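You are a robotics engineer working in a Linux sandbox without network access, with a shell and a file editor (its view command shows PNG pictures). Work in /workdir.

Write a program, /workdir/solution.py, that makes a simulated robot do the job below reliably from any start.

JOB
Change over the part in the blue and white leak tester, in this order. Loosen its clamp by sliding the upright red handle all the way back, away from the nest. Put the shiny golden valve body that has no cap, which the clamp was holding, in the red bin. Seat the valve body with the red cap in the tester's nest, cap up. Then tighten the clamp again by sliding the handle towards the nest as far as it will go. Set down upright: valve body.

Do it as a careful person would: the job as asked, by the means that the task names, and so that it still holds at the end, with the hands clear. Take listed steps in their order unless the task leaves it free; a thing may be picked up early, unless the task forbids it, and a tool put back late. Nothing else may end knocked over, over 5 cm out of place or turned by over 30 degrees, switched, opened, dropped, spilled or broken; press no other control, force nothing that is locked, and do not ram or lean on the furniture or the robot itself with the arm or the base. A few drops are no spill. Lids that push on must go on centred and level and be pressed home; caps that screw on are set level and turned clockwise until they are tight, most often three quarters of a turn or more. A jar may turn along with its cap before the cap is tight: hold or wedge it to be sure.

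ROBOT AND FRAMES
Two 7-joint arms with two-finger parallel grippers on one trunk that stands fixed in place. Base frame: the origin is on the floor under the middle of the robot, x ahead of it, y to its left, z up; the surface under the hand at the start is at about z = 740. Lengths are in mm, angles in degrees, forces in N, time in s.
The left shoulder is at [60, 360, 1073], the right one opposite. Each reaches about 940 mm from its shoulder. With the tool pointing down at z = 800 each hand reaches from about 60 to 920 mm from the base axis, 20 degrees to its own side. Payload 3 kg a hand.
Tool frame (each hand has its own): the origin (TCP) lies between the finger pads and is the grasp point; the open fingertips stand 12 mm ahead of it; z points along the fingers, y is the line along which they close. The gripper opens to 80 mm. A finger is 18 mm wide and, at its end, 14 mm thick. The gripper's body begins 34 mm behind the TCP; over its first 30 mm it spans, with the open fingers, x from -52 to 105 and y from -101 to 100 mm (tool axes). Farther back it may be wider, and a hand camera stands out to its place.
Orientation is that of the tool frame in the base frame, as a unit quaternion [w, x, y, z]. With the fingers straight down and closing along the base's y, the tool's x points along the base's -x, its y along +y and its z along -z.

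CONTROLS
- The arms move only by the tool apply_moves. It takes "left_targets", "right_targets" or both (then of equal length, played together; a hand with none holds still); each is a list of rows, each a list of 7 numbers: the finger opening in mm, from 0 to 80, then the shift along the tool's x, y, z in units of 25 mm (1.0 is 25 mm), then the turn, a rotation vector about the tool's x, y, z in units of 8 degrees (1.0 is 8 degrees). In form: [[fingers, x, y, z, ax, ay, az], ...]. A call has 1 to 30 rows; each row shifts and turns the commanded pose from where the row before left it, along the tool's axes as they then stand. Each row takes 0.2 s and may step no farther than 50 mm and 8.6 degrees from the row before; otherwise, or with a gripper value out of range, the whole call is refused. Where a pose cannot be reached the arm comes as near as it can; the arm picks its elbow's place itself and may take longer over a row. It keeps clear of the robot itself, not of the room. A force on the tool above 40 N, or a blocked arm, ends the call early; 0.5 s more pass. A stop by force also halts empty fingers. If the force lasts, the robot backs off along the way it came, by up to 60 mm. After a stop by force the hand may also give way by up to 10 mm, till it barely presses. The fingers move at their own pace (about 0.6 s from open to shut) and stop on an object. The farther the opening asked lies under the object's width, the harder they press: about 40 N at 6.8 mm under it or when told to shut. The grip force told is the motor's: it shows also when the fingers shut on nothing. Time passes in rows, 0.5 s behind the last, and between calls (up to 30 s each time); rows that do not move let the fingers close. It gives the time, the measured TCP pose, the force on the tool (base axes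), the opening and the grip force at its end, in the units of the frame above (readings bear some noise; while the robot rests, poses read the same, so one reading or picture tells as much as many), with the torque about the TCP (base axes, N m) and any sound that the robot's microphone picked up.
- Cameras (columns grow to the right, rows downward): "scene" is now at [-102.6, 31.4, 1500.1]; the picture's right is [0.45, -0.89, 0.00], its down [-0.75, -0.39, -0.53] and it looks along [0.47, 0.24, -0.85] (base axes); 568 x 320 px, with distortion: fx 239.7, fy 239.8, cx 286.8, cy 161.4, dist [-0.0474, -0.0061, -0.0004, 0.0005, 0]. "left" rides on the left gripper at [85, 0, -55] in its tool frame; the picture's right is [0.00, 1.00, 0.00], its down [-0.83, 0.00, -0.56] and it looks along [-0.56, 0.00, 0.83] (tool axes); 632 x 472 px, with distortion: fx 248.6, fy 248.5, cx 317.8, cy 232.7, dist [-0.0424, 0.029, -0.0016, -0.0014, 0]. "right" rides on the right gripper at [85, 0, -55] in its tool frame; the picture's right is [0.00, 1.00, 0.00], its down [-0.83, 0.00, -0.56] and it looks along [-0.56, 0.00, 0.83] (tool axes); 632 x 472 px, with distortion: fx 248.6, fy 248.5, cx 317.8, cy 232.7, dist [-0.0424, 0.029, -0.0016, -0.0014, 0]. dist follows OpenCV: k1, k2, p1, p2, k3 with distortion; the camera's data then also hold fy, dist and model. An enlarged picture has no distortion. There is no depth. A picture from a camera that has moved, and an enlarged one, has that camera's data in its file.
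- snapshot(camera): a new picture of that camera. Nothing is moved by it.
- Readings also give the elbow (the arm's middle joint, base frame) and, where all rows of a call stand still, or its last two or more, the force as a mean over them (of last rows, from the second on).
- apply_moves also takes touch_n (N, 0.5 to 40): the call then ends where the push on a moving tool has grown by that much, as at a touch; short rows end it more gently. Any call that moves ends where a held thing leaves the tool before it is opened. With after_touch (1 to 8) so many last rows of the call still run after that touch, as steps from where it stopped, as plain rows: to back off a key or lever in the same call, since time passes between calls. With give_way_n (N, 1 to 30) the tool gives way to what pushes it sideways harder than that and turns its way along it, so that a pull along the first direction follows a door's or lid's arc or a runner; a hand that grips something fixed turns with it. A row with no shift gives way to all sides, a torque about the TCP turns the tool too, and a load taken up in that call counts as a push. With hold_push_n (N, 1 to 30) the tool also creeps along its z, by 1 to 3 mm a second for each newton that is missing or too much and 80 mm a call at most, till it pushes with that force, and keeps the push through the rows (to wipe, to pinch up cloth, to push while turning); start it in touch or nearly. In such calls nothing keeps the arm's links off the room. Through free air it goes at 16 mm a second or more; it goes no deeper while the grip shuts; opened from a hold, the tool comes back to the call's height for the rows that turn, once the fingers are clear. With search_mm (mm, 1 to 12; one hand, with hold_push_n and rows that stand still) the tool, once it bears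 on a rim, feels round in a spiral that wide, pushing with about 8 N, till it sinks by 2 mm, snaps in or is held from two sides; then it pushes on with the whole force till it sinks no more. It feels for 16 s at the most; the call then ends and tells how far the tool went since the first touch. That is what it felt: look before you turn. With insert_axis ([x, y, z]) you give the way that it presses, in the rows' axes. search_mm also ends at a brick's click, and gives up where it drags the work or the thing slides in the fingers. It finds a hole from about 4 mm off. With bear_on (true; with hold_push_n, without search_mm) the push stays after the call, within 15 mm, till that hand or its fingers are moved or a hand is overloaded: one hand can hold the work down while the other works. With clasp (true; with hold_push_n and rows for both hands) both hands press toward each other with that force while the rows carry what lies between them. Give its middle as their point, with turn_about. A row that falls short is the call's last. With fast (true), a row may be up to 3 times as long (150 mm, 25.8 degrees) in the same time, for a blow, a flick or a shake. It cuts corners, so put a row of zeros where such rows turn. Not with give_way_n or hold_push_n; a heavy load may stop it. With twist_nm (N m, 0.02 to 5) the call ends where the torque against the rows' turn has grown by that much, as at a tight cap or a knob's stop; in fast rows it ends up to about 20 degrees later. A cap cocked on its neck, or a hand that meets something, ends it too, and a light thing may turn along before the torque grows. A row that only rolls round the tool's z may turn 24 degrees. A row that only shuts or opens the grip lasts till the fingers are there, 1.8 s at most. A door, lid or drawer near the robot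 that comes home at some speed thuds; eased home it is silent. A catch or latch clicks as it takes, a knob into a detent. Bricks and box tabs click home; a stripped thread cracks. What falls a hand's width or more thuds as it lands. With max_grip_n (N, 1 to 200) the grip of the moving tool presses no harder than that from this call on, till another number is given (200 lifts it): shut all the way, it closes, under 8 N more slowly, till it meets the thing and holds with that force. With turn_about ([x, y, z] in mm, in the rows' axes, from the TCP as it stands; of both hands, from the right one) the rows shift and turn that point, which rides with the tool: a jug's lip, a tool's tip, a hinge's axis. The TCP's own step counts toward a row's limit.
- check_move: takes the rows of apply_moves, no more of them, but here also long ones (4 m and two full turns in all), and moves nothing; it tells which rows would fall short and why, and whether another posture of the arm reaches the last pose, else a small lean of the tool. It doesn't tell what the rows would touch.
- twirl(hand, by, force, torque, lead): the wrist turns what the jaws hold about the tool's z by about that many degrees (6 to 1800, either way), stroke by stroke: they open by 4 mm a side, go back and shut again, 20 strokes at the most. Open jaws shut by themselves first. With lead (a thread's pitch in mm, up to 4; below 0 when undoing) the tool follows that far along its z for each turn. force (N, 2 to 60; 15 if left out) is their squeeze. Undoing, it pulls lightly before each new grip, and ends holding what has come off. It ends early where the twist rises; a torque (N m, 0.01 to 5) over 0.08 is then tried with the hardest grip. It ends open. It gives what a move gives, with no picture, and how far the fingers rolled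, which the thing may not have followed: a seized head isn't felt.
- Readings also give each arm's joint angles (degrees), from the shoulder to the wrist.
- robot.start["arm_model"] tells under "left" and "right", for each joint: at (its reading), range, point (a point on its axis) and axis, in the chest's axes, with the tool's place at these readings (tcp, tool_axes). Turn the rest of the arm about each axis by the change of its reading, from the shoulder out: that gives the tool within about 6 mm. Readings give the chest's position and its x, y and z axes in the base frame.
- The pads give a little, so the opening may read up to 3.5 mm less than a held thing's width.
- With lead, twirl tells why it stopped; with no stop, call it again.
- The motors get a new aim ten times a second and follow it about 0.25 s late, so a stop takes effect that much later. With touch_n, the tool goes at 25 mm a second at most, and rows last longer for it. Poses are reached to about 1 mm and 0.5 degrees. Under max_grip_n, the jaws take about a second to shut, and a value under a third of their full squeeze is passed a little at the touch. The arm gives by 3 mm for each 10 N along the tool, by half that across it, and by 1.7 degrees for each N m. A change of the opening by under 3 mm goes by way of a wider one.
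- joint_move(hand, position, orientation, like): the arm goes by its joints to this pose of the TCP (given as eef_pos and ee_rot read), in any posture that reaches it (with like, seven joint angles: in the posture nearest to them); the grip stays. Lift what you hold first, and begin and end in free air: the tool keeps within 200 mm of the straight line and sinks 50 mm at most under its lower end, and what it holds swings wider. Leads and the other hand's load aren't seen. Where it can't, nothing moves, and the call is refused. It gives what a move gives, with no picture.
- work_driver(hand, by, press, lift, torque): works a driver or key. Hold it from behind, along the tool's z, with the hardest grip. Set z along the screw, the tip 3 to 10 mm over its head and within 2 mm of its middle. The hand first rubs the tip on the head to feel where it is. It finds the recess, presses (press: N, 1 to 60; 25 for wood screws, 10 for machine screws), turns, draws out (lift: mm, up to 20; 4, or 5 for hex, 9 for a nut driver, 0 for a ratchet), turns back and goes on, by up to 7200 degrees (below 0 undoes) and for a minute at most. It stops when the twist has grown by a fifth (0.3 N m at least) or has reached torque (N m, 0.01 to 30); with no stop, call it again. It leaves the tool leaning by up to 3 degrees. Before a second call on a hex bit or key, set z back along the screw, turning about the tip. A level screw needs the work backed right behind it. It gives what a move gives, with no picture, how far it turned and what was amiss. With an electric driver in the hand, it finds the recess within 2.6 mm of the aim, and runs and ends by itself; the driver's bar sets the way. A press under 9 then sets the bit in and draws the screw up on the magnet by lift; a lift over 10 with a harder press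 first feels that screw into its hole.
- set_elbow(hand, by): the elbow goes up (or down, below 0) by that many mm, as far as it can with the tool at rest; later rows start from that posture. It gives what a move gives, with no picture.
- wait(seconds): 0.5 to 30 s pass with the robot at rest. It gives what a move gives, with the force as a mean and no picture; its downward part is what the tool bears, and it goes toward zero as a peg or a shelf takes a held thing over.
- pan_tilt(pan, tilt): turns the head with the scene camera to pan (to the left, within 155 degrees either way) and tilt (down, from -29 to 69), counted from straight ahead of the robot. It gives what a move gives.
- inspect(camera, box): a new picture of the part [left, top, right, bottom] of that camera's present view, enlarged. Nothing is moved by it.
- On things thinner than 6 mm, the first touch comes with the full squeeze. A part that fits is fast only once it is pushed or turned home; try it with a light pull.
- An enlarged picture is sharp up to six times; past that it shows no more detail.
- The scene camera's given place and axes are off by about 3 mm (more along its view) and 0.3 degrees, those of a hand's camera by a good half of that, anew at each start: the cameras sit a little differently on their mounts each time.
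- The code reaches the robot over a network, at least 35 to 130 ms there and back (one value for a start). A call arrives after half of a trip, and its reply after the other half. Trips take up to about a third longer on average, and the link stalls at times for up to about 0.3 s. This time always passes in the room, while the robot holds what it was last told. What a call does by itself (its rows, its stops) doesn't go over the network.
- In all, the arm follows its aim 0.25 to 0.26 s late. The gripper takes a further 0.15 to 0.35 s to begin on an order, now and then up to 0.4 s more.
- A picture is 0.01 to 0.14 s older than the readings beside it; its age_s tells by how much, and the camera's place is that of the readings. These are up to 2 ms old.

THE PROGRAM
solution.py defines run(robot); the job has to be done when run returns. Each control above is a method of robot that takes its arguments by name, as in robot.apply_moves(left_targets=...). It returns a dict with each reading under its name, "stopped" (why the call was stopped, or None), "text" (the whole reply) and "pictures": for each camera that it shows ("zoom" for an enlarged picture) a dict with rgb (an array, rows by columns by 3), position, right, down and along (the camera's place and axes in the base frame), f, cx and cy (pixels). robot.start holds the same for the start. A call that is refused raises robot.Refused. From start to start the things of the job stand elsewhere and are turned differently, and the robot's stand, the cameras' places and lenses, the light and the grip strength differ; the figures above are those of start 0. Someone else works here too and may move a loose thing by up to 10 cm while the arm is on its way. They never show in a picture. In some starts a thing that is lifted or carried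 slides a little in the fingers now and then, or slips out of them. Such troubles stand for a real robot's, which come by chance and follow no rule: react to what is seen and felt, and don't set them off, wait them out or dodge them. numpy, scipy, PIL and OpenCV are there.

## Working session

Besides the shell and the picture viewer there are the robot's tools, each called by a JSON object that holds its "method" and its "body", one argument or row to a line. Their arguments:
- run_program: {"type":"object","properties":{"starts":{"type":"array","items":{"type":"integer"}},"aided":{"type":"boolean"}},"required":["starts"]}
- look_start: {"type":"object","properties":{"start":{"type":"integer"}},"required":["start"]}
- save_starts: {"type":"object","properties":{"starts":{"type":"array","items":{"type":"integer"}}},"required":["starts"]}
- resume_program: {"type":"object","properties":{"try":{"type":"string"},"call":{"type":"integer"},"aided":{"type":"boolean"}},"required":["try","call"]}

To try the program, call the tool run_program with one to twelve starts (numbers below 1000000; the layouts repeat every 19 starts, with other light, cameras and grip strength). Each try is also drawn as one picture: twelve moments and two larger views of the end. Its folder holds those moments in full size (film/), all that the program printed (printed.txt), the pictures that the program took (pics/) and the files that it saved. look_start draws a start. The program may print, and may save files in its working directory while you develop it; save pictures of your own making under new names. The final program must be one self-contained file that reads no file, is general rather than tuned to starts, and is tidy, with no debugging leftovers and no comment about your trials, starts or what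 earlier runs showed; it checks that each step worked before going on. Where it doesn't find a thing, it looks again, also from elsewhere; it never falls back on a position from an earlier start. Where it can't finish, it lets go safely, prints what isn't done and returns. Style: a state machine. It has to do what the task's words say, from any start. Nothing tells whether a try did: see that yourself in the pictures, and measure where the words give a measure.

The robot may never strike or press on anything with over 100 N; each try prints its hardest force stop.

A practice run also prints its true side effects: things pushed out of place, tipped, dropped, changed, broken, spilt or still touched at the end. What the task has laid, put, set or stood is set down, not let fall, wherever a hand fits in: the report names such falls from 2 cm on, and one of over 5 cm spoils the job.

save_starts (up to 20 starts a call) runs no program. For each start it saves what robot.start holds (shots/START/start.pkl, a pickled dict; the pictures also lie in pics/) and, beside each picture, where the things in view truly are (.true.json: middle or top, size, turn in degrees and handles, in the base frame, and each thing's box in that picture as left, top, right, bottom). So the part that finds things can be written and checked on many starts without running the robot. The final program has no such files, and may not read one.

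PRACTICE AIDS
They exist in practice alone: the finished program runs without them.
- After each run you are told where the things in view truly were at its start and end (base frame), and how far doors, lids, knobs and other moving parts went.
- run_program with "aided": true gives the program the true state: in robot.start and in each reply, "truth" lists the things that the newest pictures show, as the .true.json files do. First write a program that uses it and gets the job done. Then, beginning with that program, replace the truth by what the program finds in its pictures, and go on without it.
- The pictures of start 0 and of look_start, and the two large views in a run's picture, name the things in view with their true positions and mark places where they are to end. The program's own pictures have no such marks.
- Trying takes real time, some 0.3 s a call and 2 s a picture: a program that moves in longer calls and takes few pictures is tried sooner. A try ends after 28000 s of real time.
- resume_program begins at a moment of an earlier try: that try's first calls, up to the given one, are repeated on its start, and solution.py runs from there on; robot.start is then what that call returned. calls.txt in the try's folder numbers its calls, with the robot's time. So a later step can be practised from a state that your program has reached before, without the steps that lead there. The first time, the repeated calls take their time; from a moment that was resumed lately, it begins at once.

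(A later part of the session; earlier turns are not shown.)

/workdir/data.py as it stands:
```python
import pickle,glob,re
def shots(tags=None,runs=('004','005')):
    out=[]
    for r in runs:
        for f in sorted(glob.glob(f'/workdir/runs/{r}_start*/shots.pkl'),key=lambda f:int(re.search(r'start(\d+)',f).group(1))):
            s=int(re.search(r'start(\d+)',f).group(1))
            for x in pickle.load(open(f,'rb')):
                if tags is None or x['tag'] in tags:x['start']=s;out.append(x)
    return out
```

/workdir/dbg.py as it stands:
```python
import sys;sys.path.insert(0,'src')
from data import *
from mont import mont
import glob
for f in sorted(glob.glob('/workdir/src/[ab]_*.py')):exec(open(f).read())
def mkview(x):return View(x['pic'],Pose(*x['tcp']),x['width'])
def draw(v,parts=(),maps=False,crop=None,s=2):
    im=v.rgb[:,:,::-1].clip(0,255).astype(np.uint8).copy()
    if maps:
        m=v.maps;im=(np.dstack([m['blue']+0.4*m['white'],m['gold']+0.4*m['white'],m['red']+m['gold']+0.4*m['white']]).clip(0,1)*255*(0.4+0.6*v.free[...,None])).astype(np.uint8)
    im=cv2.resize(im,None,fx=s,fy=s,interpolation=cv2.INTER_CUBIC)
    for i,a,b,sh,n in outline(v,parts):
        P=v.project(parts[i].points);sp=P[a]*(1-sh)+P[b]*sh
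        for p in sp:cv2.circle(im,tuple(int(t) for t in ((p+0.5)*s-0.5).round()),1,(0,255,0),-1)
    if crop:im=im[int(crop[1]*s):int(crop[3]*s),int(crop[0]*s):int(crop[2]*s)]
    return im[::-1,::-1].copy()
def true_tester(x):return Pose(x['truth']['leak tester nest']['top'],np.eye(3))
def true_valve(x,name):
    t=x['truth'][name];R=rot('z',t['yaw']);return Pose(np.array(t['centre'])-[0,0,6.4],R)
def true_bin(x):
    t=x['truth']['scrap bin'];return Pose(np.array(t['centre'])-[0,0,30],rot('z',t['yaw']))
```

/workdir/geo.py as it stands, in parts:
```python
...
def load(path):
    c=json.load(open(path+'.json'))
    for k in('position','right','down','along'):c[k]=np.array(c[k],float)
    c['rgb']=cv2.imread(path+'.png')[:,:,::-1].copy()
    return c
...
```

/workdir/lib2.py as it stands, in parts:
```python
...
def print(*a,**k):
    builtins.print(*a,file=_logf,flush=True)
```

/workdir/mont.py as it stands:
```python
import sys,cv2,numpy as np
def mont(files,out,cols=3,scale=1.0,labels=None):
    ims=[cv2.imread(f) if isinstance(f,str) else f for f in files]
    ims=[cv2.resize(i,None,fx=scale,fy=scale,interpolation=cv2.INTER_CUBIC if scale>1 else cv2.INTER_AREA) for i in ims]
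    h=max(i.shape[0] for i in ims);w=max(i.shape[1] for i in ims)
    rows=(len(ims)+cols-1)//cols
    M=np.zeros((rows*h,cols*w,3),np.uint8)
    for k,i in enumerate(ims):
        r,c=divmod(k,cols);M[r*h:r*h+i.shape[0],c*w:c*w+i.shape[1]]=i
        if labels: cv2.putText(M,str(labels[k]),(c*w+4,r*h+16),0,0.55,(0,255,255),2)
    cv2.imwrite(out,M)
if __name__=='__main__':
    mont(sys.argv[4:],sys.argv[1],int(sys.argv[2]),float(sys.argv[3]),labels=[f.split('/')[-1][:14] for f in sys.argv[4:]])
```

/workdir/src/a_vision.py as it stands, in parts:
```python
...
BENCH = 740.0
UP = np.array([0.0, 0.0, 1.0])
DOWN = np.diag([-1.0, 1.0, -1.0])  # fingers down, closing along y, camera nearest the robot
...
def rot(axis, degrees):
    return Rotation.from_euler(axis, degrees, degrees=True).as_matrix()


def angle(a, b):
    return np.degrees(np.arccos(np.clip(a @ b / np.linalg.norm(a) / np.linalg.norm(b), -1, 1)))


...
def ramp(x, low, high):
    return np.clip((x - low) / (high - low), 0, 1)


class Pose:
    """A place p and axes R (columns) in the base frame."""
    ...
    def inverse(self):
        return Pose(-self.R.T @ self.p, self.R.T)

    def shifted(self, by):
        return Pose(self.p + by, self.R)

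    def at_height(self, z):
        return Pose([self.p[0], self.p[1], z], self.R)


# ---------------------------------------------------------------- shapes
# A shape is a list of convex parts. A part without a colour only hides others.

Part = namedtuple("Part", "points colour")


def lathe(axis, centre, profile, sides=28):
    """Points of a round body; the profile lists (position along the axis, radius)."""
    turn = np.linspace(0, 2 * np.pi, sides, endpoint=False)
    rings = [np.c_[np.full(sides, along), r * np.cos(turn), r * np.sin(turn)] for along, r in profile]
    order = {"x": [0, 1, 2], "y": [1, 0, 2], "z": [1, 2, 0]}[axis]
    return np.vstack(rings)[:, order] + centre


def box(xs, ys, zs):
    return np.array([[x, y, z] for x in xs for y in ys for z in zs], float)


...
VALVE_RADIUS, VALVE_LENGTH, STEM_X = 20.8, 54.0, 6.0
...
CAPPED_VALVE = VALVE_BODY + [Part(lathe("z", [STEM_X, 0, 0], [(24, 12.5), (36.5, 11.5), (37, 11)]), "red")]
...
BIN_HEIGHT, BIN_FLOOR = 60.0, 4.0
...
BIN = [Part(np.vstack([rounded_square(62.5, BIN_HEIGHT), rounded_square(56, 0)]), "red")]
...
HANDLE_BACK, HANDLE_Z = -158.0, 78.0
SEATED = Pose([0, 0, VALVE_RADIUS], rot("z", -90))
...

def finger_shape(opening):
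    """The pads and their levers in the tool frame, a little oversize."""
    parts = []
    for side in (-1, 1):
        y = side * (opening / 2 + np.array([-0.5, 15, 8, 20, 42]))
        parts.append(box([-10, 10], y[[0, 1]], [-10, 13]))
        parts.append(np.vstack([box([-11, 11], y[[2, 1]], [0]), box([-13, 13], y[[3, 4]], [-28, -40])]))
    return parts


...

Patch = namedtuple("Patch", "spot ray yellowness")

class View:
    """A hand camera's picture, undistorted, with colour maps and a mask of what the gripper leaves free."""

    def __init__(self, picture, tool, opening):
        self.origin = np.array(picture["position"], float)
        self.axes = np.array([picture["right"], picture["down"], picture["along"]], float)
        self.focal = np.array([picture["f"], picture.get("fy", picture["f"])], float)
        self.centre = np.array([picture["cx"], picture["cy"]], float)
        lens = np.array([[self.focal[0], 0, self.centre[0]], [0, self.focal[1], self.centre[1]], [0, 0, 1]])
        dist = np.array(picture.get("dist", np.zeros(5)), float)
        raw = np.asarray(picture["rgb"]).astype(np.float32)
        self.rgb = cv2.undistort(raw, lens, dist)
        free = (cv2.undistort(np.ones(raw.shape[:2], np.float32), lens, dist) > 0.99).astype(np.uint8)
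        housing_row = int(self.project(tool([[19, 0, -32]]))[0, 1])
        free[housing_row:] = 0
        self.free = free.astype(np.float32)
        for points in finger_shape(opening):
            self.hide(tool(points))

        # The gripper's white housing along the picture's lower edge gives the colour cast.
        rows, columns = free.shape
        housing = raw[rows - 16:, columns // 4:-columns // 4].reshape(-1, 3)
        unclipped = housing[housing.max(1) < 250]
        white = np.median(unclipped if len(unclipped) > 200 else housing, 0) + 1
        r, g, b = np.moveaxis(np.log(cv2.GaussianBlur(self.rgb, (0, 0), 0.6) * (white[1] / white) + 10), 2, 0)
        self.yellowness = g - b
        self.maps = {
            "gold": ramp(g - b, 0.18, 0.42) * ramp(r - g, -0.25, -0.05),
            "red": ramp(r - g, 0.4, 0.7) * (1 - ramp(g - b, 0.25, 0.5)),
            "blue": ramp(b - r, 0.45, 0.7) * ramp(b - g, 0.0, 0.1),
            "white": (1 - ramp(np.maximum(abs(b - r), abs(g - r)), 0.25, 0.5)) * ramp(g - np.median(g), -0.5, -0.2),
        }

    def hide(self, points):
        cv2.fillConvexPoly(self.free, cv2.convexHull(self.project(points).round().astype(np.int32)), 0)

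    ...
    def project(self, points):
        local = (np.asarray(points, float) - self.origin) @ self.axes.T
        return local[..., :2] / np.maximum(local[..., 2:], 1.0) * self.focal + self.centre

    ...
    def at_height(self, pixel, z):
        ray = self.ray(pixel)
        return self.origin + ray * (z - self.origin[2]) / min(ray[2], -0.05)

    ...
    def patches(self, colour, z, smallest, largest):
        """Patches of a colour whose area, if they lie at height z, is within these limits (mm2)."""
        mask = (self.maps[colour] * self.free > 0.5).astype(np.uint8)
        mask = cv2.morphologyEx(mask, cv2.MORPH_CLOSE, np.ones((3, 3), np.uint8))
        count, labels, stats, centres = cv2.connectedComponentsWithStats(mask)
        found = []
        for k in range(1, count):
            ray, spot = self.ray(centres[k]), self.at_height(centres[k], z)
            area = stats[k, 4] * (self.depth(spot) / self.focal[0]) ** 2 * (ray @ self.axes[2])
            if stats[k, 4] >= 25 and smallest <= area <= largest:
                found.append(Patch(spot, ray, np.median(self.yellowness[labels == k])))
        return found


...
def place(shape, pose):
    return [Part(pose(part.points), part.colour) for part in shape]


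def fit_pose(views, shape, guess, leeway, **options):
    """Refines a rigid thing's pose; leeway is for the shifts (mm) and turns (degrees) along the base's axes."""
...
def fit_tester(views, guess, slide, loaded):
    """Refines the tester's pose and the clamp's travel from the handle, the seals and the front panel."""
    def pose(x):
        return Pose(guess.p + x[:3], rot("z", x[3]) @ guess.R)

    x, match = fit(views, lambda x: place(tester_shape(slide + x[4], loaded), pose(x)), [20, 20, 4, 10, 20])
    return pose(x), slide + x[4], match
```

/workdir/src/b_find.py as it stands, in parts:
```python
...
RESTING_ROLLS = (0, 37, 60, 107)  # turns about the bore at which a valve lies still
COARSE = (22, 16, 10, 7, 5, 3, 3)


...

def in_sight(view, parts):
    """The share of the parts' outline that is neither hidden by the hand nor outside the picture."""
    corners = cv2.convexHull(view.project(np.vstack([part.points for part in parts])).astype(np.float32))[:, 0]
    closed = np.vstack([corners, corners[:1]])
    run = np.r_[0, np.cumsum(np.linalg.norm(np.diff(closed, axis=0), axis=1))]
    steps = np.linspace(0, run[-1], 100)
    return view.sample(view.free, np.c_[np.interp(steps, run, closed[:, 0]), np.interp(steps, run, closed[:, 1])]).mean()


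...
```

```bash
cd /workdir && cat runs/00[4-9]*/log.txt | grep -v "^ " | sed 's/.*w [0-9.]* [0-9.-]* //' | grep -v grip | sed 's/[0-9.]\+/N/g' | sort | uniq -c | sort -rn | head -20; grep -h -i "short\|reach" runs/00*/log.txt runs/00*/printed.txt | cut -c1-420 | sed -n '1,4p'; sed -n 1,45p runs/005_start3/log.txt | cut -c1-170
```

```text
    336  
     59 stopped in row N (left hand): the force on the tool changed by as much as was asked; the commanded pose now lies on the row's line, as far along as the tool got 
      2 head pan, tilt: [N, N]
      2 chest position: [-N, -N, N]
      1 {'stopped': None, 'text': 'left hand would fall short: row N (row N: the arm is stretched; short by N mm and N degrees; no clear posture reaches the last pose from here)', 'left hand would fall short': 'row N (row N: the arm is stretched; short by N mm and N degrees; no clear posture reaches the last pose from here)', 'truth': [{'name': 'tester clamp', 'centre': [N, N, N], 'handles': [[N, N, N]], 'moves': 'slides', 'axis': [N, N, N], 'now': N, 'shut_open': [N, N]}, {'name': 'cracked valve body', 'centre': [N, N, N], 'size': [N, N, N], 'yaw': -N, 'tilt': N, 'foot_top_z': [N, N]}, {'name': 'scrap bin', 'centre': [N, -N, N], 'size': [N, N, N], 'yaw': N, 'tilt': N, 'foot_top_z': [N, N]}, {'name': 'capped valve body', 'centre': [N, N, N], 'size': [N, N, N], 'yaw': -N, 'tilt': N, 'foot_top_z': [N, N]}, {'name': 'leak tester nest', 'top': [N, N, N], 'size': [N, N], 'yaw': -N}, {'name': 'air valve lever', 'centre': [N, N, N], 'handles': [[N, N, N]], 'moves': 'turns', 'axis': [N, N, -N], 'pivot': [N, N, N], 'now': N, 'shut_open': [N, N]}, {'name': 'small spray bottle', 'centre': [N, -N, N], 'size': [N, N, N], 'yaw': N, 'tilt': N, 'foot_top_z': [N, N]}, {'name': 'test button', 'centre': [N, N,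 N], 'handles': [[N, N, N]], 'moves': 'slides', 'axis': [N, N, -N], 'now': -N, 'shut_open': [N, N]}, {'name': 'finished parts tray', 'centre': [N, N, N], 'size': [N, N, N], 'yaw': -N, 'tilt': N, 'foot_top_z': [N, N]}, {'name': 'brass valve blank', 'centre': [N, N, N], 'size': [N, N, N], 'yaw': -N, 'tilt': N, 'foot_top_z': [N, N]}, {'name': 'sponge', 'centre': [N, -N, N], 'corners': [[N, -N, N], [N, -N, N], [N, -N, N], [N, -N, N]], 'top_z': N}, {'name': 'bench scale tare button', 'centre': [N, N, N], 'handles': [[N, N, N]], 'moves': 'slides', 'axis': [N, N, -N], 'now': -N, 'shut_open': [N, N]}, {'name': 'oil jug', 'centre': [N, -N, N], 'size': [N, N, N], 'yaw': N, 'tilt': N, 'foot_top_z': [N, N], 'handles': [[N, -N, N]]}, {'name': 'red dust cap', 'centre': [N, N, N], 'size': [N, N, N], 'yaw': -N, 'tilt': N, 'foot_top_z': [N, N]}, {'name': 'brass valve blank', 'centre': [N, N, N], 'size': [N, N, N], 'yaw': -N, 'tilt': N, 'foot_top_z': [N, N]}, {'name': 'blank tray', 'centre': [N, N, N], 'size': [N, N, N], 'yaw': -N, 'tilt': N, 'foot_top_z': [N, N]}], 'pictures': {}}
      1 {'stopped': None, 'text': 'every row is in reach', 'every row is in reach': '', 'truth': [{'name': 'tester clamp', 'centre': [N, N, N], 'handles': [[N, N, N]], 'moves': 'slides', 'axis': [N, N, N], 'now': N, 'shut_open': [N, N]}, {'name': 'cracked valve body', 'centre': [N, N, N], 'size': [N, N, N], 'yaw': -N, 'tilt': N, 'foot_top_z': [N, N]}, {'name': 'scrap bin', 'centre': [N, -N, N], 'size': [N, N, N], 'yaw': N, 'tilt': N, 'foot_top_z': [N, N]}, {'name': 'capped valve body', 'centre': [N, N, N], 'size': [N, N, N], 'yaw': -N, 'tilt': N, 'foot_top_z': [N, N]}, {'name': 'leak tester nest', 'top': [N, N, N], 'size': [N, N], 'yaw': -N}, {'name': 'air valve lever', 'centre': [N, N, N], 'handles': [[N, N, N]],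 'moves': 'turns', 'axis': [N, N, -N], 'pivot': [N, N, N], 'now': N, 'shut_open': [N, N]}, {'name': 'small spray bottle', 'centre': [N, -N, N], 'size': [N, N, N], 'yaw': N, 'tilt': N, 'foot_top_z': [N, N]}, {'name': 'test button', 'centre': [N, N, N], 'handles': [[N, N, N]], 'moves': 'slides', 'axis': [N, N, -N], 'now': -N, 'shut_open': [N, N]}, {'name': 'finished parts tray', 'centre': [N, N, N], 'size': [N, N, N], 'yaw': -N, 'tilt': N, 'foot_top_z': [N, N]}, {'name': 'brass valve blank', 'centre': [N, N, N], 'size': [N, N, N], 'yaw': -N, 'tilt': N, 'foot_top_z': [N, N]}, {'name': 'sponge', 'centre': [N, -N, N], 'corners': [[N, -N, N], [N, -N, N], [N, -N, N], [N, -N, N]], 'top_z': N}, {'name': 'bench scale tare button', 'centre': [N, N, N], 'handles': [[N, N, N]], 'moves': 'slides', 'axis': [N, N, -N], 'now': -N, 'shut_open': [N, N]}, {'name': 'oil jug', 'centre': [N, -N, N], 'size': [N, N, N], 'yaw': N, 'tilt': N, 'foot_top_z': [N, N], 'handles': [[N, -N, N]]}, {'name': 'red dust cap', 'centre': [N, N, N], 'size': [N, N, N], 'yaw': -N, 'tilt': N, 'foot_top_z': [N, N]}, {'name': 'brass valve blank', 'centre': [N, N, N], 'size': [N, N, N], 'yaw': -N, 'tilt': N, 'foot_top_z': [N, N]}, {'name': 'blank tray', 'centre': [N, N, N], 'size': [N, N, N], 'yaw': -N, 'tilt': N, 'foot_top_z': [N, N]}], 'pictures': {}}
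      1 stopped in row N (left hand): the held thing left the tool; the commanded pose is now the measured one 
      1 stopped in row N (left hand): the held thing left the tool; the commanded pose is now the measured one
      1 s allow a turn about the tool's z of: [N, -N]
      1 left joints allow a turn about the tool's z of: [N, -N]
      1 chest axes: [[N, N, N], [N, N, N], [N, -N, N]]
      1 chest axes: [[N, N, N], [N, N, N], [-N, -N, N]]
{'stopped': None, 'text': 'left hand would fall short: row 2 (row 2: the arm is stretched; short by 286.0 mm and 0.0 degrees; no clear posture reaches the last pose from here)', 'left hand would fall short': 'row 2 (row 2: the arm is stretched; short by 286.0 mm and 0.0 degrees; no clear posture reaches the last pose from here)', 'truth': [{'name': 'tester clamp', 'centre': [740.0, 45.0, 811.0], 'handles': [[740.0, 4
{'stopped': None, 'text': 'every row is in reach', 'every row is in reach': '', 'truth': [{'name': 'tester clamp', 'centre': [740.0, 45.0, 811.0], 'handles': [[740.0, 4.0, 845.0]], 'moves': 'slides', 'axis': [0.0, 1.0, 0.0], 'now': 27.0, 'shut_open': [0.0, 35.0]}, {'name': 'cracked valve body', 'centre': [740.0, 135.0, 795.0], 'size': [54.0, 43.0, 55.0], 'yaw': -90.0, 'tilt': 0, 'foot_top_z': [768.0, 823.0]}, {'name'
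t2.8 r go [ 400. -480. 1120.] err [-0.2 -0.3  0.1] 0.0 F [-0.47, -0.51, 0.07] w 80.0 0.0  
t4.6 l go [ 520.   60. 1080.] err [-0.6 -0.1 -0.9] 0.36 F [-0.27, -0.56, -0.06] w 79.9 0.0  
t6.9 l go [690.  40. 938.] err [ 0.8 -1.5 -0.5] 0.41 F [0.84, -0.37, -0.39] w 79.9 0.2  
t8.8 l go [710. -46. 920.] err [0.6 1.7 1.9] 0.35 F [0.02, -0.45, 0.3] w 50.3 0.1  
t10.7 l go [740. -46. 850.] err [-0.3 -0.3 -0.8] 0.37 F [0.03, -0.16, 0.0] w 50.3 0.0  
left grip 0 -> 21.9 21.4 [1.5, 0.1, 0.3] None
t14.7 l go [740. -86. 850.] err [-0.3 12.8 -0.7] 0.36 F [0.7, 1.4, 0.0] w 21.9 20.9 stopped in row 10 (left hand): the force on the tool changed by as much as was asked; 
       tester clamp {'centre': [740.0, -32.0, 811.0], 'now': -0.0}
left grip 50 -> 50.0 0.1 [0.0, 0.7, 0.2] None
t17.4 l go [710.1 -73.7 920.6] err [-0.9 -0.2 -0.7] 0.13 F [-0.4, 0.49, 0.43] w 50.0 0.0  
t19.1 l go [740.  79. 903.] err [0.6 0.3 0.7] 0.26 F [0.07, 0.19, -0.23] w 50.0 0.0  
t20.8 l go [740.  79. 848.] err [ 0.1 -1.  -0.3] 0.16 F [0.04, -0.33, 0.14] w 50.0 0.0  
t22.9 l go [740.  79. 823.] err [-0.2  0.8  0.4] 0.16 F [-0.06, 0.4, 0.08] w 50.0 0.1  
left grip 0 -> 17.8 20.4 [0.5, 0.0, 0.2] None
t26.2 l go [740.  79. 875.] err [-0.2 -0.4  0.2] 0.49 F [-0.24, 0.1, -2.54] w 17.8 21.0  
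       cracked valve body {'centre': [740.0, 84.0, 847.0], 'yaw': -90.0, 'tilt': 1}
t28.0 l go [639.8  78.6 875.2] err [-0.2  1.4  0. ] 0.0 F [-0.31, 0.07, -2.91] w 17.8 20.9  
t30.4 l go [607. -82. 875.] err [-0.2 -1.6  0.7] 0.28 F [0.21, -0.54, -2.66] w 17.4 21.0  
       cracked valve body {'centre': [607.0, -78.0, 840.0], 'yaw': -89.0, 'tilt': 0}
t32.5 l go [607. -82. 815.] err [ 0.6  0.  -0.6] 0.41 F [-0.05, -0.16, -2.86] w 17.4 20.9  
t34.0 l go [607. -82. 788.] err [ 0.6  0.1 18.6] 0.41 F [0.0, 0.3, -2.7] w 17.4 21.0 stopped in row 5 (left hand): the force on the tool changed by as much as was asked; 
left grip 40 -> 40.5 0.1 [0.4, -0.5, -0.1] None
t37.0 l go [607. -82. 900.] err [ 0.  -0.2 -0.4] 0.47 F [-0.17, 0.35, 0.37] w 40.5 0.1  
       cracked valve body {'centre': [608.0, -76.0, 771.0], 'yaw': -89.0, 'tilt': 0}
t39.1 l go [720.  65. 898.] err [ 1.2  0.7 -0.3] 0.34 F [0.34, 0.03, 0.09] w 80.1 0.1  
t42.0 l go [400.  24. 876.] err [-0.6 -0.8 -2.3] 0.53 F [-0.6, -0.21, -0.24] w 50.0 0.1  
t43.7 l go [400.  24. 821.] err [-0.5 -0.4  0.8] 0.28 F [0.3, 0.03, -0.23] w 50.0 0.1  
t45.8 l go [400.  24. 796.] err [ 1.1 -0.6 -0.1] 0.28 F [0.15, 0.16, -0.15] w 50.0 0.0  
left grip 0 -> 24.2 21.3 [-0.7, 0.4, -0.3] None
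t49.2 l go [400.  24. 875.] err [-0.1  0.7  0.9] 0.34 F [-0.26, -0.09, -2.76] w 24.2 20.5  
       capped valve body {'centre': [399.0, 31.0, 847.0], 'yaw': -90.0, 'tilt': 0}
t52.5 l go [660.  79. 875.] err [ 0.3 -0.7 -0.2] 0.26 F [0.43, 0.05, -3.1] w 24.2 21.3  
       capped valve body {'centre': [659.0, 85.0, 846.0], 'yaw': -90.0, 'tilt': 0}
t54.4 l go [740.  79. 875.] err [-0.4  1.  -0.8] 0.26 F [-0.02, -0.17, -2.62] w 24.2 20.9  
       capped valve body {'centre': [738.0, 86.0, 845.0], 'yaw': -90.0, 'tilt': 0}
t55.9 l go [742.  78. 848.] err [-0.3 -0.7  0.4] 0.57 F [0.03, 0.24, -2.84] w 24.2 20.8  
t58.5 l go [742.  78. 815.] err [0.1 0.  8.6] 0.36 F [0.5, -1.0, -1.3] w 24.2 20.5 stopped in row 11 (left hand): the force on the tool changed by as much as was asked; t
       capped valve body {'centre': [741.0, 84.0, 795.0], 'yaw': -90.0, 'tilt': 0}
left grip 45 -> 44.4 0.0 [-0.2, 0.5, 0.8] None
t61.6 l go [740.  79. 898.] err [-0.3  0.6  0.4] 0.2 F [-0.27, -0.29, 0.36] w 44.4 0.1  
t63.5 l go [710. -73. 920.] err [-1.3  0.4  0.6] 0.27 F [0.16, -0.58, 0.12] w 49.4 0.0  
t65.2 l go [740. -73. 850.] err [-0.1 -1.1 -0.8] 0.29 F [0.34, -0.03, -0.31] w 49.4 0.1  
left grip 0 -> 22.2 20.6 [-1.8, 3.0, -0.3] None
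t69.7 l go [740. -33. 850.] err [-0.1 -7.4 -0.8] 0.26 F [-0.3, -1.3, 0.5] w 22.2 21.0 stopped in row 11 (left hand): the force on the tool changed by as much as was asked
       tester clamp {'centre': [740.0, 0.0, 811.0], 'now': 32.5}
```

```bash
cd /workdir && cat > src/c_motion.py <<'EOF'


# ---------------------------------------------------------------- arms

class Trouble(Exception):
    """A step did not work out."""


class Arm:
    TRAVEL_HEIGHT = BENCH + 180

    def __init__(self, robot, hand):
        self.robot, self.hand = robot, hand
        self.shoulder = np.add(robot.start["arm_model"][hand]["point"][0], robot.start["chest position"])
        self.parking = Pose([400, np.sign(self.shoulder[1]) * 480, BENCH + 380], DOWN)
        self.read(robot.start)
        self.aim, self.opening = self.pose, 80.0

    def read(self, reply):
        w, x, y, z = reply[self.hand + "_ee_rot"]
        self.pose = Pose(reply[self.hand + "_eef_pos"], Rotation.from_quat([x, y, z, w]).as_matrix())
        self.width = reply[self.hand + "_width"]

    def rows(self, way, step, turn):
        rows, start = [], self.aim
        for pose in way:
            spin = Rotation.from_matrix(start.R.T @ pose.R).as_rotvec(degrees=True)
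            count = int(np.ceil(max(start.distance(pose) / step, np.linalg.norm(spin) / turn, 1)))
            for k in range(count):
                axes = start.R @ Rotation.from_rotvec(spin * k / count, degrees=True).as_matrix()
                shift = axes.T @ (pose.p - start.p) / count
                rows.append([float(value) for value in (self.opening, *(shift / 25), *(spin / count / 8))])
            start = pose
        return rows

    def play(self, rows, goal, **options):
        """Runs the rows; says whether a touch ended them, and raises Trouble at any other stop."""
        for first in range(0, len(rows), 30):
            reply = self.robot.apply_moves(**{self.hand + "_targets": rows[first:first + 30]}, **options)
            self.read(reply)
            stopped = reply["stopped"]
            if stopped:
                break
        self.aim = goal if not stopped and self.pose.near(goal, 5, 3) else self.pose
        if stopped and "as much as was asked" not in stopped:
            raise Trouble(stopped)
        return bool(stopped)

    def move(self, *way, step=40.0):
        self.play(self.rows([*way, way[-1]], step, 8), way[-1])

    def arrive(self, *way, step=40.0):
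        """Moves and insists on getting there."""
        self.move(*way, step=step)
        if not self.pose.near(way[-1], 8, 5):
            raise Trouble(f"the {self.hand} hand fell short of its goal")

    def trim(self, goal):
        """Takes out what a move has left between the measured pose and the goal."""
        if not self.pose.near(goal, 1.0, 1.0):
            self.aim = self.pose
            self.move(goal, step=10)

    def feel(self, goal, force, step=4.0):
        """Goes gently towards the goal; says whether something stands in the way.

        A jolt can pass for a touch, so only a touch that comes again at the same place counts.
        """
        for attempt in range(6):
            start = self.pose
            if not self.play(self.rows([goal], step, 2), goal, touch_n=force):
                return False
            if attempt and self.pose.distance(start) < 1.0:
                break
        return True

    def grip(self, opening):
        self.opening = opening
        self.play(self.rows([self.aim], 1, 1), self.aim)

    def way_to(self, pose):
        """Up, across above the things on the bench, and down to the pose."""
        return [self.aim.at_least(self.TRAVEL_HEIGHT), pose.at_least(self.TRAVEL_HEIGHT), pose]

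    def look(self):
        return View(self.robot.snapshot(camera=self.hand)["pictures"][self.hand], self.pose, self.width)

    def look_from(self, pose):
        self.opening = 80.0
        self.move(*self.way_to(pose))
        return self.look()

    def spare_reach(self, tool):
        """Roughly how much farther the arm could stretch at this tool pose."""
        flange = (tool([0, 0, -207]) - self.shoulder) @ tool.R
        return 705 - np.hypot(np.hypot(flange[0], flange[1]) - 88, flange[2])

    def reaches(self, way):
        rows = self.rows(way, 300, 45)
        return "fall short" not in self.robot.check_move(**{self.hand + "_targets": rows[:30]})["text"]


# ---------------------------------------------------------------- grasps and room for the hand

# pose: the tool in the valve's frame; lands: the open fingertips come to rest on the body before they close.
Grasp = namedtuple("Grasp", "pose opening width lands")


def grasps(shape):
    """Ways to hold a valve: by its stem, by its two ends, or across its body."""
    upright = SEATED.R.T @ DOWN
    stem = 24.3 if shape is CAPPED_VALVE else 17.7
    found = []
    for flip in (0, 180):
        along, across = rot("z", flip) @ upright, rot("z", flip + 90) @ upright
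        for lean in (0, -15, 15, -28, 28):
            middle = rot("x", lean) @ [STEM_X, 28 * np.sin(np.radians(lean)), 34]
            found.append(Grasp(Pose(middle, rot("x", lean) @ along), stem + 13, stem, True))
        for lean in range(-160, 161, 10):
            found.append(Grasp(Pose(rot("x", lean) @ (10 * UP), rot("x", lean) @ along), 72.0, VALVE_LENGTH, False))
        for lean in (-55, -45, 45, 55):
            found.append(Grasp(Pose(rot("y", lean) @ (7 * UP), rot("y", lean) @ across), 60.0, 2 * VALVE_RADIUS, False))
    return found


def hand_points(opening):
    """Points on the underside of the gripper, its camera and its fingers, in the tool frame."""
    x, y = np.meshgrid(np.linspace(-96, 105, 21), np.linspace(-101, 101, 21))
    points = [np.c_[x.ravel(), y.ravel(), np.interp(x.ravel(), [-96, -52, 75, 105], [-90, -34, -34, -55])]]
    z = np.array([-28, -21, -14, -7, 0, 12, 12])
    outside = opening / 2 + np.array([42, 35, 28, 21, 15, 14, 0])
    points += [np.c_[np.full(len(z), x), side * outside, z] for x in (-9, 0, 9) for side in (-1, 1)]
    return np.vstack(points)


class Terrain:
    """A height map of the bench and of the things on it."""

    CELL, CORNER = 4.0, np.array([0.0, -800.0])

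    def __init__(self, level):
        self.level = level
        self.heights = np.full((400, 300), level, np.float32)

    def cells(self, points):
        return np.clip(((points[..., :2] - self.CORNER) / self.CELL).round().astype(np.int32), 0, [299, 399])

    def add(self, points, hollow=False):
        """Raises the map to the points' top: under their hull, or only under its rim."""
        mask, hull = np.zeros(self.heights.shape, np.uint8), cv2.convexHull(self.cells(points))
        cv2.polylines(mask, [hull], True, 1, 2)
        if not hollow:
            cv2.fillConvexPoly(mask, hull, 1)
        self.heights[mask > 0] = np.maximum(self.heights[mask > 0], points[:, 2].max())

    def clearance(self, points):
        cells = self.cells(points)
        return np.min(points[:, 2] - self.heights[cells[:, 1], cells[:, 0]])

    def open_spots(self):
        """The middles of the widest bare patches of bench that both hands reach."""
        room = cv2.distanceTransform((self.heights <= self.level).astype(np.uint8), cv2.DIST_L2, 5) * self.CELL
        spots = np.array([[x, y, self.level] for x in range(360, 561, 20) for y in range(-240, 241, 20)])
        cells = self.cells(spots)
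        room = room[cells[:, 1], cells[:, 0]]
        chosen = []
        for k in np.argsort(np.linalg.norm(spots[:, :2] - [450, 0], axis=1) / 20 - np.minimum(room, 140)):
            if room[k] > 60 and all(np.linalg.norm(spots[k] - spot) > 70 for spot in chosen):
                chosen.append(spots[k])
        return chosen[:3]


def tester_blocks(slide):
    """Boxes round the tester's plate, nest, clamp, handle and cabinet, in its frame."""
    return [
        box([-55, 75], [-165, 75], [-12]),
        box([-31, 31], [-35, 36], [10]),
        box([-29, 29], [36, 60], [44]),
        box([-22, 22], [HANDLE_BACK, -58 + slide], [41]),
        box([-11, 11], HANDLE_BACK + slide + np.array([-11, 11]), [96]),
        box([75, 160], [-155, 65], [122]),
        box([95, 125], [-120, 30], [165]),
    ]
EOF
python - <<'EOF'
s=open('/workdir/src/a_vision.py').read()
s=s.replace('''    def at_height(self, z):
        return Pose([self.p[0], self.p[1], z], self.R)
''','''    def at_height(self, z):
        return Pose([self.p[0], self.p[1], z], self.R)

    def at_least(self, z):
        return self.at_height(max(z, self.p[2]))

    def backed_off(self, by):
        return self.shifted(-by * self.R[:, 2])

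    def distance(self, other):
        return np.linalg.norm(self.p - other.p)

    def near(self, other, millimetres, degrees):
        turn = np.degrees(Rotation.from_matrix(self.R.T @ other.R).magnitude())
        return self.distance(other) < millimetres and turn < degrees

    @property
    def tilt(self):
        return angle(self.R[:, 2], UP)
''')
s=s.replace('''            "blue": ramp(b - r, 0.45, 0.7) * ramp(b - g, 0.0, 0.1),
''','''            "green": ramp(g - r, 0.3, 0.5) * ramp(g - b, 0.05, 0.15),
''')
s=s.replace('''Patch = namedtuple("Patch", "spot ray yellowness")''','''Patch = namedtuple("Patch", "spot ray yellowness corners")''')
s=s.replace('''                found.append(Patch(spot, ray, np.median(self.yellowness[labels == k])))
''','''                hull = cv2.convexHull(cv2.findNonZero((labels == k).astype(np.uint8)))[:, 0]
                corners = np.array([self.at_height(pixel, z) for pixel in hull])
                found.append(Patch(spot, ray, np.median(self.yellowness[labels == k]), corners))
''')
open('/workdir/src/a_vision.py','w').write(s)
s=open('/workdir/src/b_find.py').read()
s=s.replace('COARSE = (22, 16, 10, 7, 5, 3, 3)\n','')
s=s.replace('''def in_sight(''','''def find_clutter(view):
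    """Outlines, each at its likely height, of the coloured things that stand about: trays, bins and parts."""
    heights = {"green": BENCH + 21, "gold": BENCH + BIN_HEIGHT}
    return [patch.corners for colour, z in heights.items() for patch in view.patches(colour, z, 700, 80000)]


def in_sight(''')
open('/workdir/src/b_find.py','w').write(s)
EOF
cat > t11.py <<'EOF'
exec(open('dbg.py').read())
from collections import namedtuple
exec(open('src/c_motion.py').read())
ims=[]
for s in shots(['survey']):
    if s['start'] not in(0,3,9,16):continue
    v=mkview(s);T=Terrain(740.);te=true_tester(s)
    for b in tester_blocks(27):T.add(te(b))
    T.add(true_bin(s)(BIN[0].points),True)
    for c in find_clutter(v):T.add(c)
    im=cv2.applyColorMap(((T.heights-740)*2.5).clip(0,255).astype(np.uint8),cv2.COLORMAP_TURBO)
    for p in T.open_spots():cv2.circle(im,tuple(int(t) for t in T.cells(p)),3,(255,255,255),-1)
    im=cv2.resize(im.transpose(1,0,2)[::-1,::-1].copy(),None,fx=1.5,fy=1.5)
    ims+=[draw(v,s=1),im]
mont(ims,'v/a.png',4,0.75)
EOF
sed -i "s/m\['blue'\]+0.4/m['green']+0.4/" dbg.py; python t11.py
```

```text
(no output)
```

View /workdir/v/a.png

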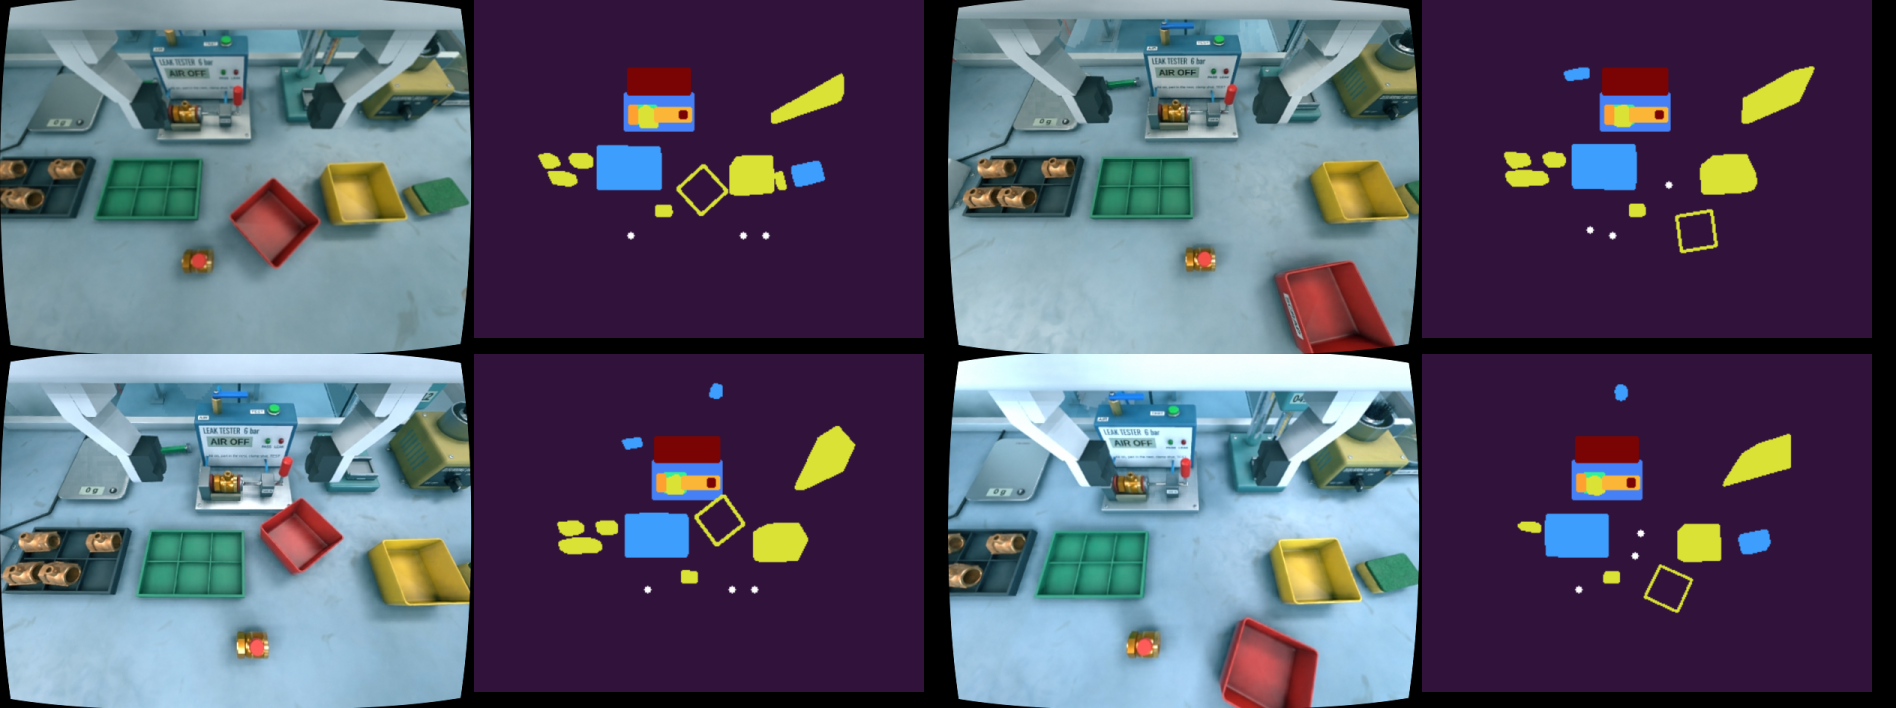

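```bash
cd /workdir && cat > t12.py <<'EOF'
exec(open('dbg.py').read())
ims=[]
for s in shots(['survey','tester']):
    if s['start'] not in(0,4,9):continue
    v=mkview(s);im=v.rgb[285:385,170:470,::-1].clip(0,255).astype(np.uint8)
    im=cv2.resize(im,None,fx=3,fy=3,interpolation=cv2.INTER_CUBIC)
    T=Pose(*s['tcp'])
    for p in box([-9,9],[-40,40,-47,47],[-10,12]):
        q=(v.project(T([p]))[0]-[170,285]+0.5)*3-0.5;cv2.circle(im,tuple(int(t) for t in q.round()),2,(0,255,0),-1)
    ims.append(im[::-1,::-1].copy())
mont(ims,'v/a.png',2)
EOF
python t12.py
```

```text
(no output)
```

View /workdir/v/a.png

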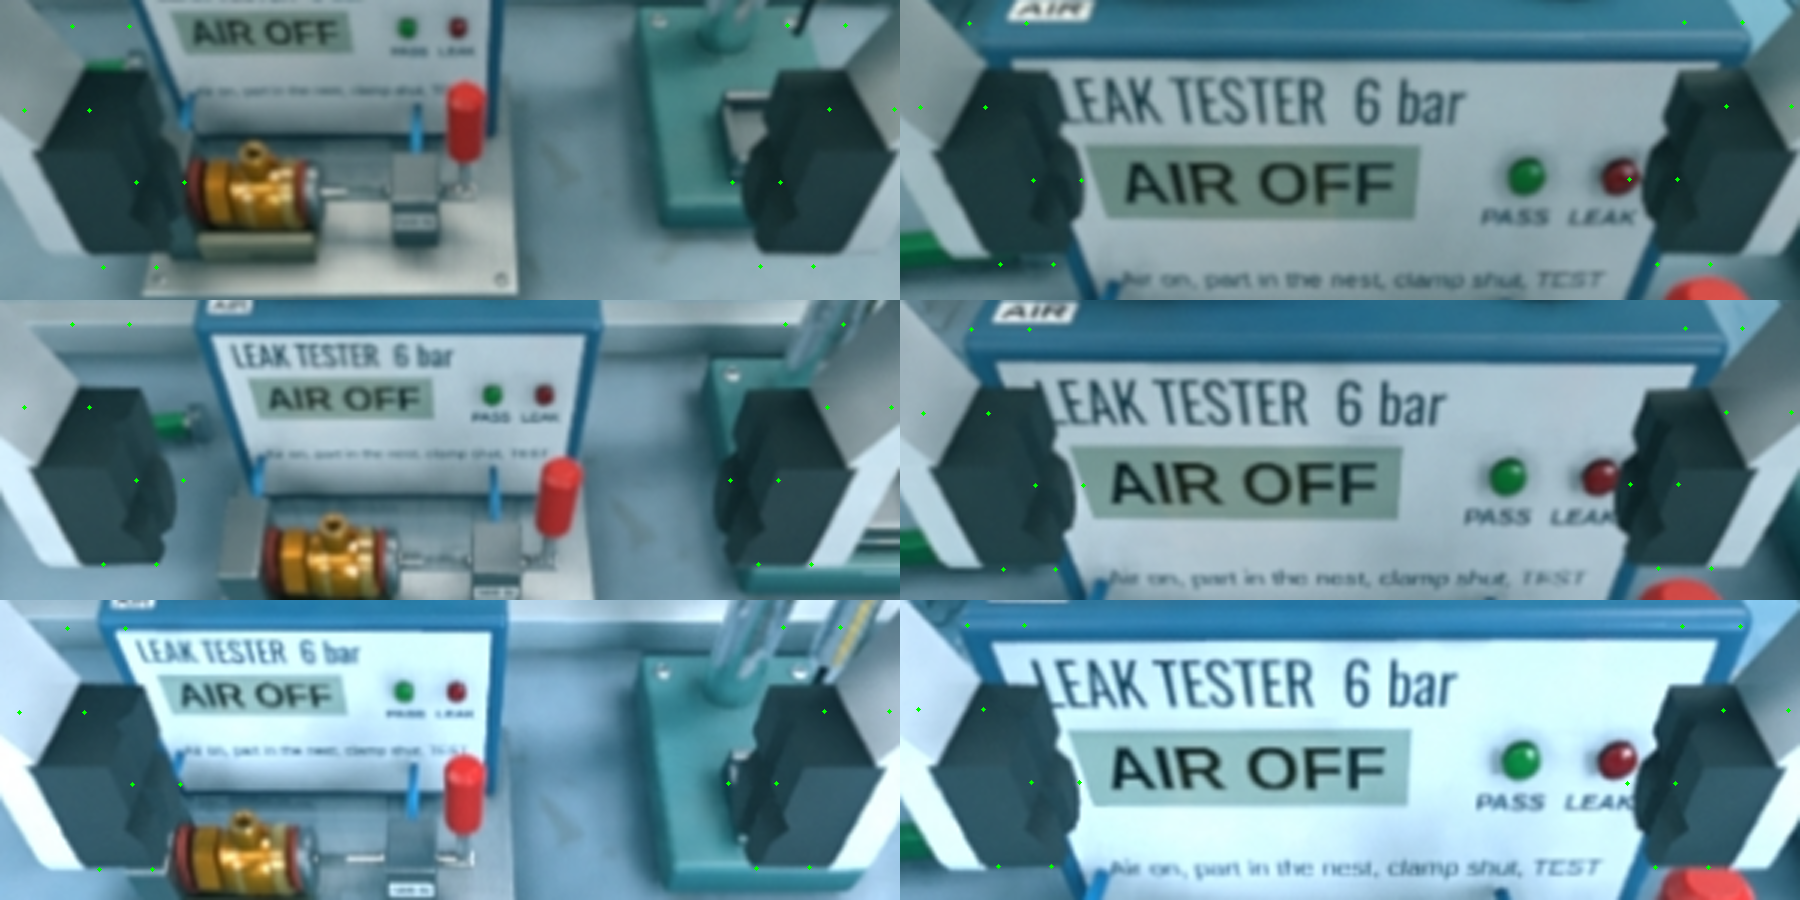

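```bash
cd /workdir && python - <<'EOF'
s=open('src/a_vision.py').read()
s=s.replace('''    """A hand camera's picture, undistorted, with colour maps and a mask of what the gripper leaves free."""

    def __init__(self, picture, tool, opening):''','''    """A hand camera's picture, undistorted, with colour maps and a mask of what is in free view."""

    def __init__(self, picture, tool):''')
s=s.replace('''        for points in finger_shape(opening):
            self.hide(tool(points))
''','')
s=s.replace('''            "white": (1''','''            "dark": 1 - ramp(g - np.log(white[1] + 10), -0.95, -0.65),
            "white": (1''')
s=s.replace('''def finger_shape(opening):''','''def pad_shape(opening):
    """The fingers' dark pads in the tool frame."""
    return [Part(box([-8.7, 8.7], side * (opening / 2 + np.array([0.6, 8.5])), [-4.5, 12]), "dark") for side in (-1, 1)]


def finger_shape(opening):''')
open('src/a_vision.py','w').write(s)
s=open('dbg.py').read()
s=s.replace("def mkview(x):return View(x['pic'],Pose(*x['tcp']),x['width'])","""def mkview(x,hide=True):
    T=Pose(*x['tcp']);v=View(x['pic'],T)
    if hide:
        for p in finger_shape(x['width']):v.hide(T(p))
    return v""")
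open('dbg.py','w').write(s)
EOF
cat > t12.py <<'EOF'
exec(open('dbg.py').read())
np.set_printoptions(precision=1,suppress=True,linewidth=200)
S=shots();ims=[];E=[]
for st in sorted({s['start'] for s in S}):
    D={s['tag']:s for s in S if s['start']==st}
    s0=pickle.load(open(f'shots/{st}/start.pkl','rb'));q=s0['left_ee_rot'];T0=Pose(s0['left_eef_pos'],Rotation.from_quat([*q[1:],q[0]]).as_matrix())
    cam=lambda p:Pose(p['position'],np.array([p['right'],p['down'],p['along']]).T)
    mount=T0.inverse()*cam(s0['pictures']['left'])
    s=D['tester'];T=true_tester(s);P,slide,m=fit_tester([mkview(s)],T,27,1);off=P.p-T.p
    print(st,'tester',off,end=' ')
    D['start']=dict(pic=s0['pictures']['left'],width=s0['left_width'],tcp=(T0.p,T0.R))
    for tag in('start','survey','tester','empty nest','end'):
        if tag not in D:continue
        s=D[tag];tool=cam(s['pic'])*mount.inverse();v=View(s['pic'],tool)
        P,m=fit_pose([v],pad_shape(s['width']),tool,[5,5,5,.01,.01,.01],reaches=(14,10,7,5,4,3,3))
        d=DOWN@tool.R.T@(P.p-tool.p);print(d,'%.2f'%m,end=' ')
        if tag=='start':E.append(d-off)
        if tag=='start' and st in(0,4,9,16):ims.append(draw(v,place(pad_shape(80),P),crop=(170,285,470,385),s=3))
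    print()
print(np.mean(E,0),np.std(E,0),mount.p,mount.R)
mont(ims,'v/a.png',2)
EOF
python t12.py
```

```text
0 tester [ 0.  -1.3 -1. ] [ 0.7 -0.9  0.3] 0.52 [ 0.4 -0.8  0.3] 0.50 [-0.8 -0.9  0.3] 0.60 [-0.2 -0.9  0.4] 0.55 [-0.8 -0.9  0.3] 0.56 
2 tester [ 1.2 -1.2  0.7] [ 0.6 -1.5  1.4] 0.66 [ 1.  -1.4  1.4] 0.55 [ 0.4 -1.5  1.5] 0.63 [ 0.3 -1.4  1.6] 0.60 [ 0.4 -1.5  1.4] 0.70 
3 tester [-0.  -0.7 -0.7] [ 0.8 -0.   0.2] 0.50 [ 0.8 -0.   0.2] 0.55 [-0.4  0.   0.4] 0.60 [ 2.  -0.2 -0. ] 0.63 [-0.5 -0.   0.3] 0.54 
4 tester [ 1.6  2.  -3.7] [ 2.   2.2 -3.1] 0.54 [ 2.2  2.1 -3.2] 0.50 [ 1.5  2.2 -3. ] 0.66 [ 1.8  2.1 -3. ] 0.49 [ 1.3  2.1 -3. ] 0.66 
5 tester [0.5 1.7 0.4] [1.4 1.5 1.4] 0.50 [1.2 1.4 1.4] 0.47 [-0.2  1.5  1.5] 0.51 [1.4 1.5 1.4] 0.55 [-0.6  1.4  1.8] 0.55 
6 tester [-1.5 -0.6  1.9] [-2.7  0.   3.1] 0.51 [-1.4 -0.   3. ] 0.56 [-3.2 -0.1  3.1] 0.54 [-2.8  0.1  3.1] 0.44 [-2.5  0.   3.2] 0.55 
7 tester [ 0.1  0.7 -0.1] [1.7 1.1 0.9] 0.49 [0.7 1.1 0.9] 0.50 [-0.5  1.1  1. ] 0.52 [0.2 1.1 1.2] 0.52 [-0.9  1.1  1.1] 0.49 
8 tester [-0.7 -2.2  0.7] [-0.2 -1.6  1.6] 0.54 [-1.  -1.6  1.5] 0.53 [-1.4 -1.7  1.6] 0.58 [-0.1 -1.8  1.3] 0.58 [-0.6 -1.6  1.4] 0.55 
9 tester [-0.5 -0.6 -2.1] [-0.2 -0.4 -1.6] 0.57 [-0.1 -0.4 -1.5] 0.48 [-0.7 -0.4 -1.5] 0.53 
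16 tester [1.6 0.4 1.5] [ 2.3 -0.   2.3] 0.54 [ 2.1 -0.   2.3] 0.49 [ 0.6 -0.1  2.4] 0.52 [ 2.3 -0.1  2.3] 0.47 [ 2.4 -0.   2.3] 0.50 
18 tester [-0.3  1.2  1.5] [1.1 1.6 2.8] 0.60 [1.3 1.6 2.8] 0.62 [-1.2  1.5  2.8] 0.50 [-0.8  1.6  2.8] 0.53 [-1.   1.5  2.6] 0.46 
[0.5 0.2 0.9] [0.8 0.4 0.3] [ 84.7   0.1 -55.6] [[ 0.  -0.8 -0.6]
 [ 1.  -0.   0. ]
 [-0.  -0.6  0.8]]
```

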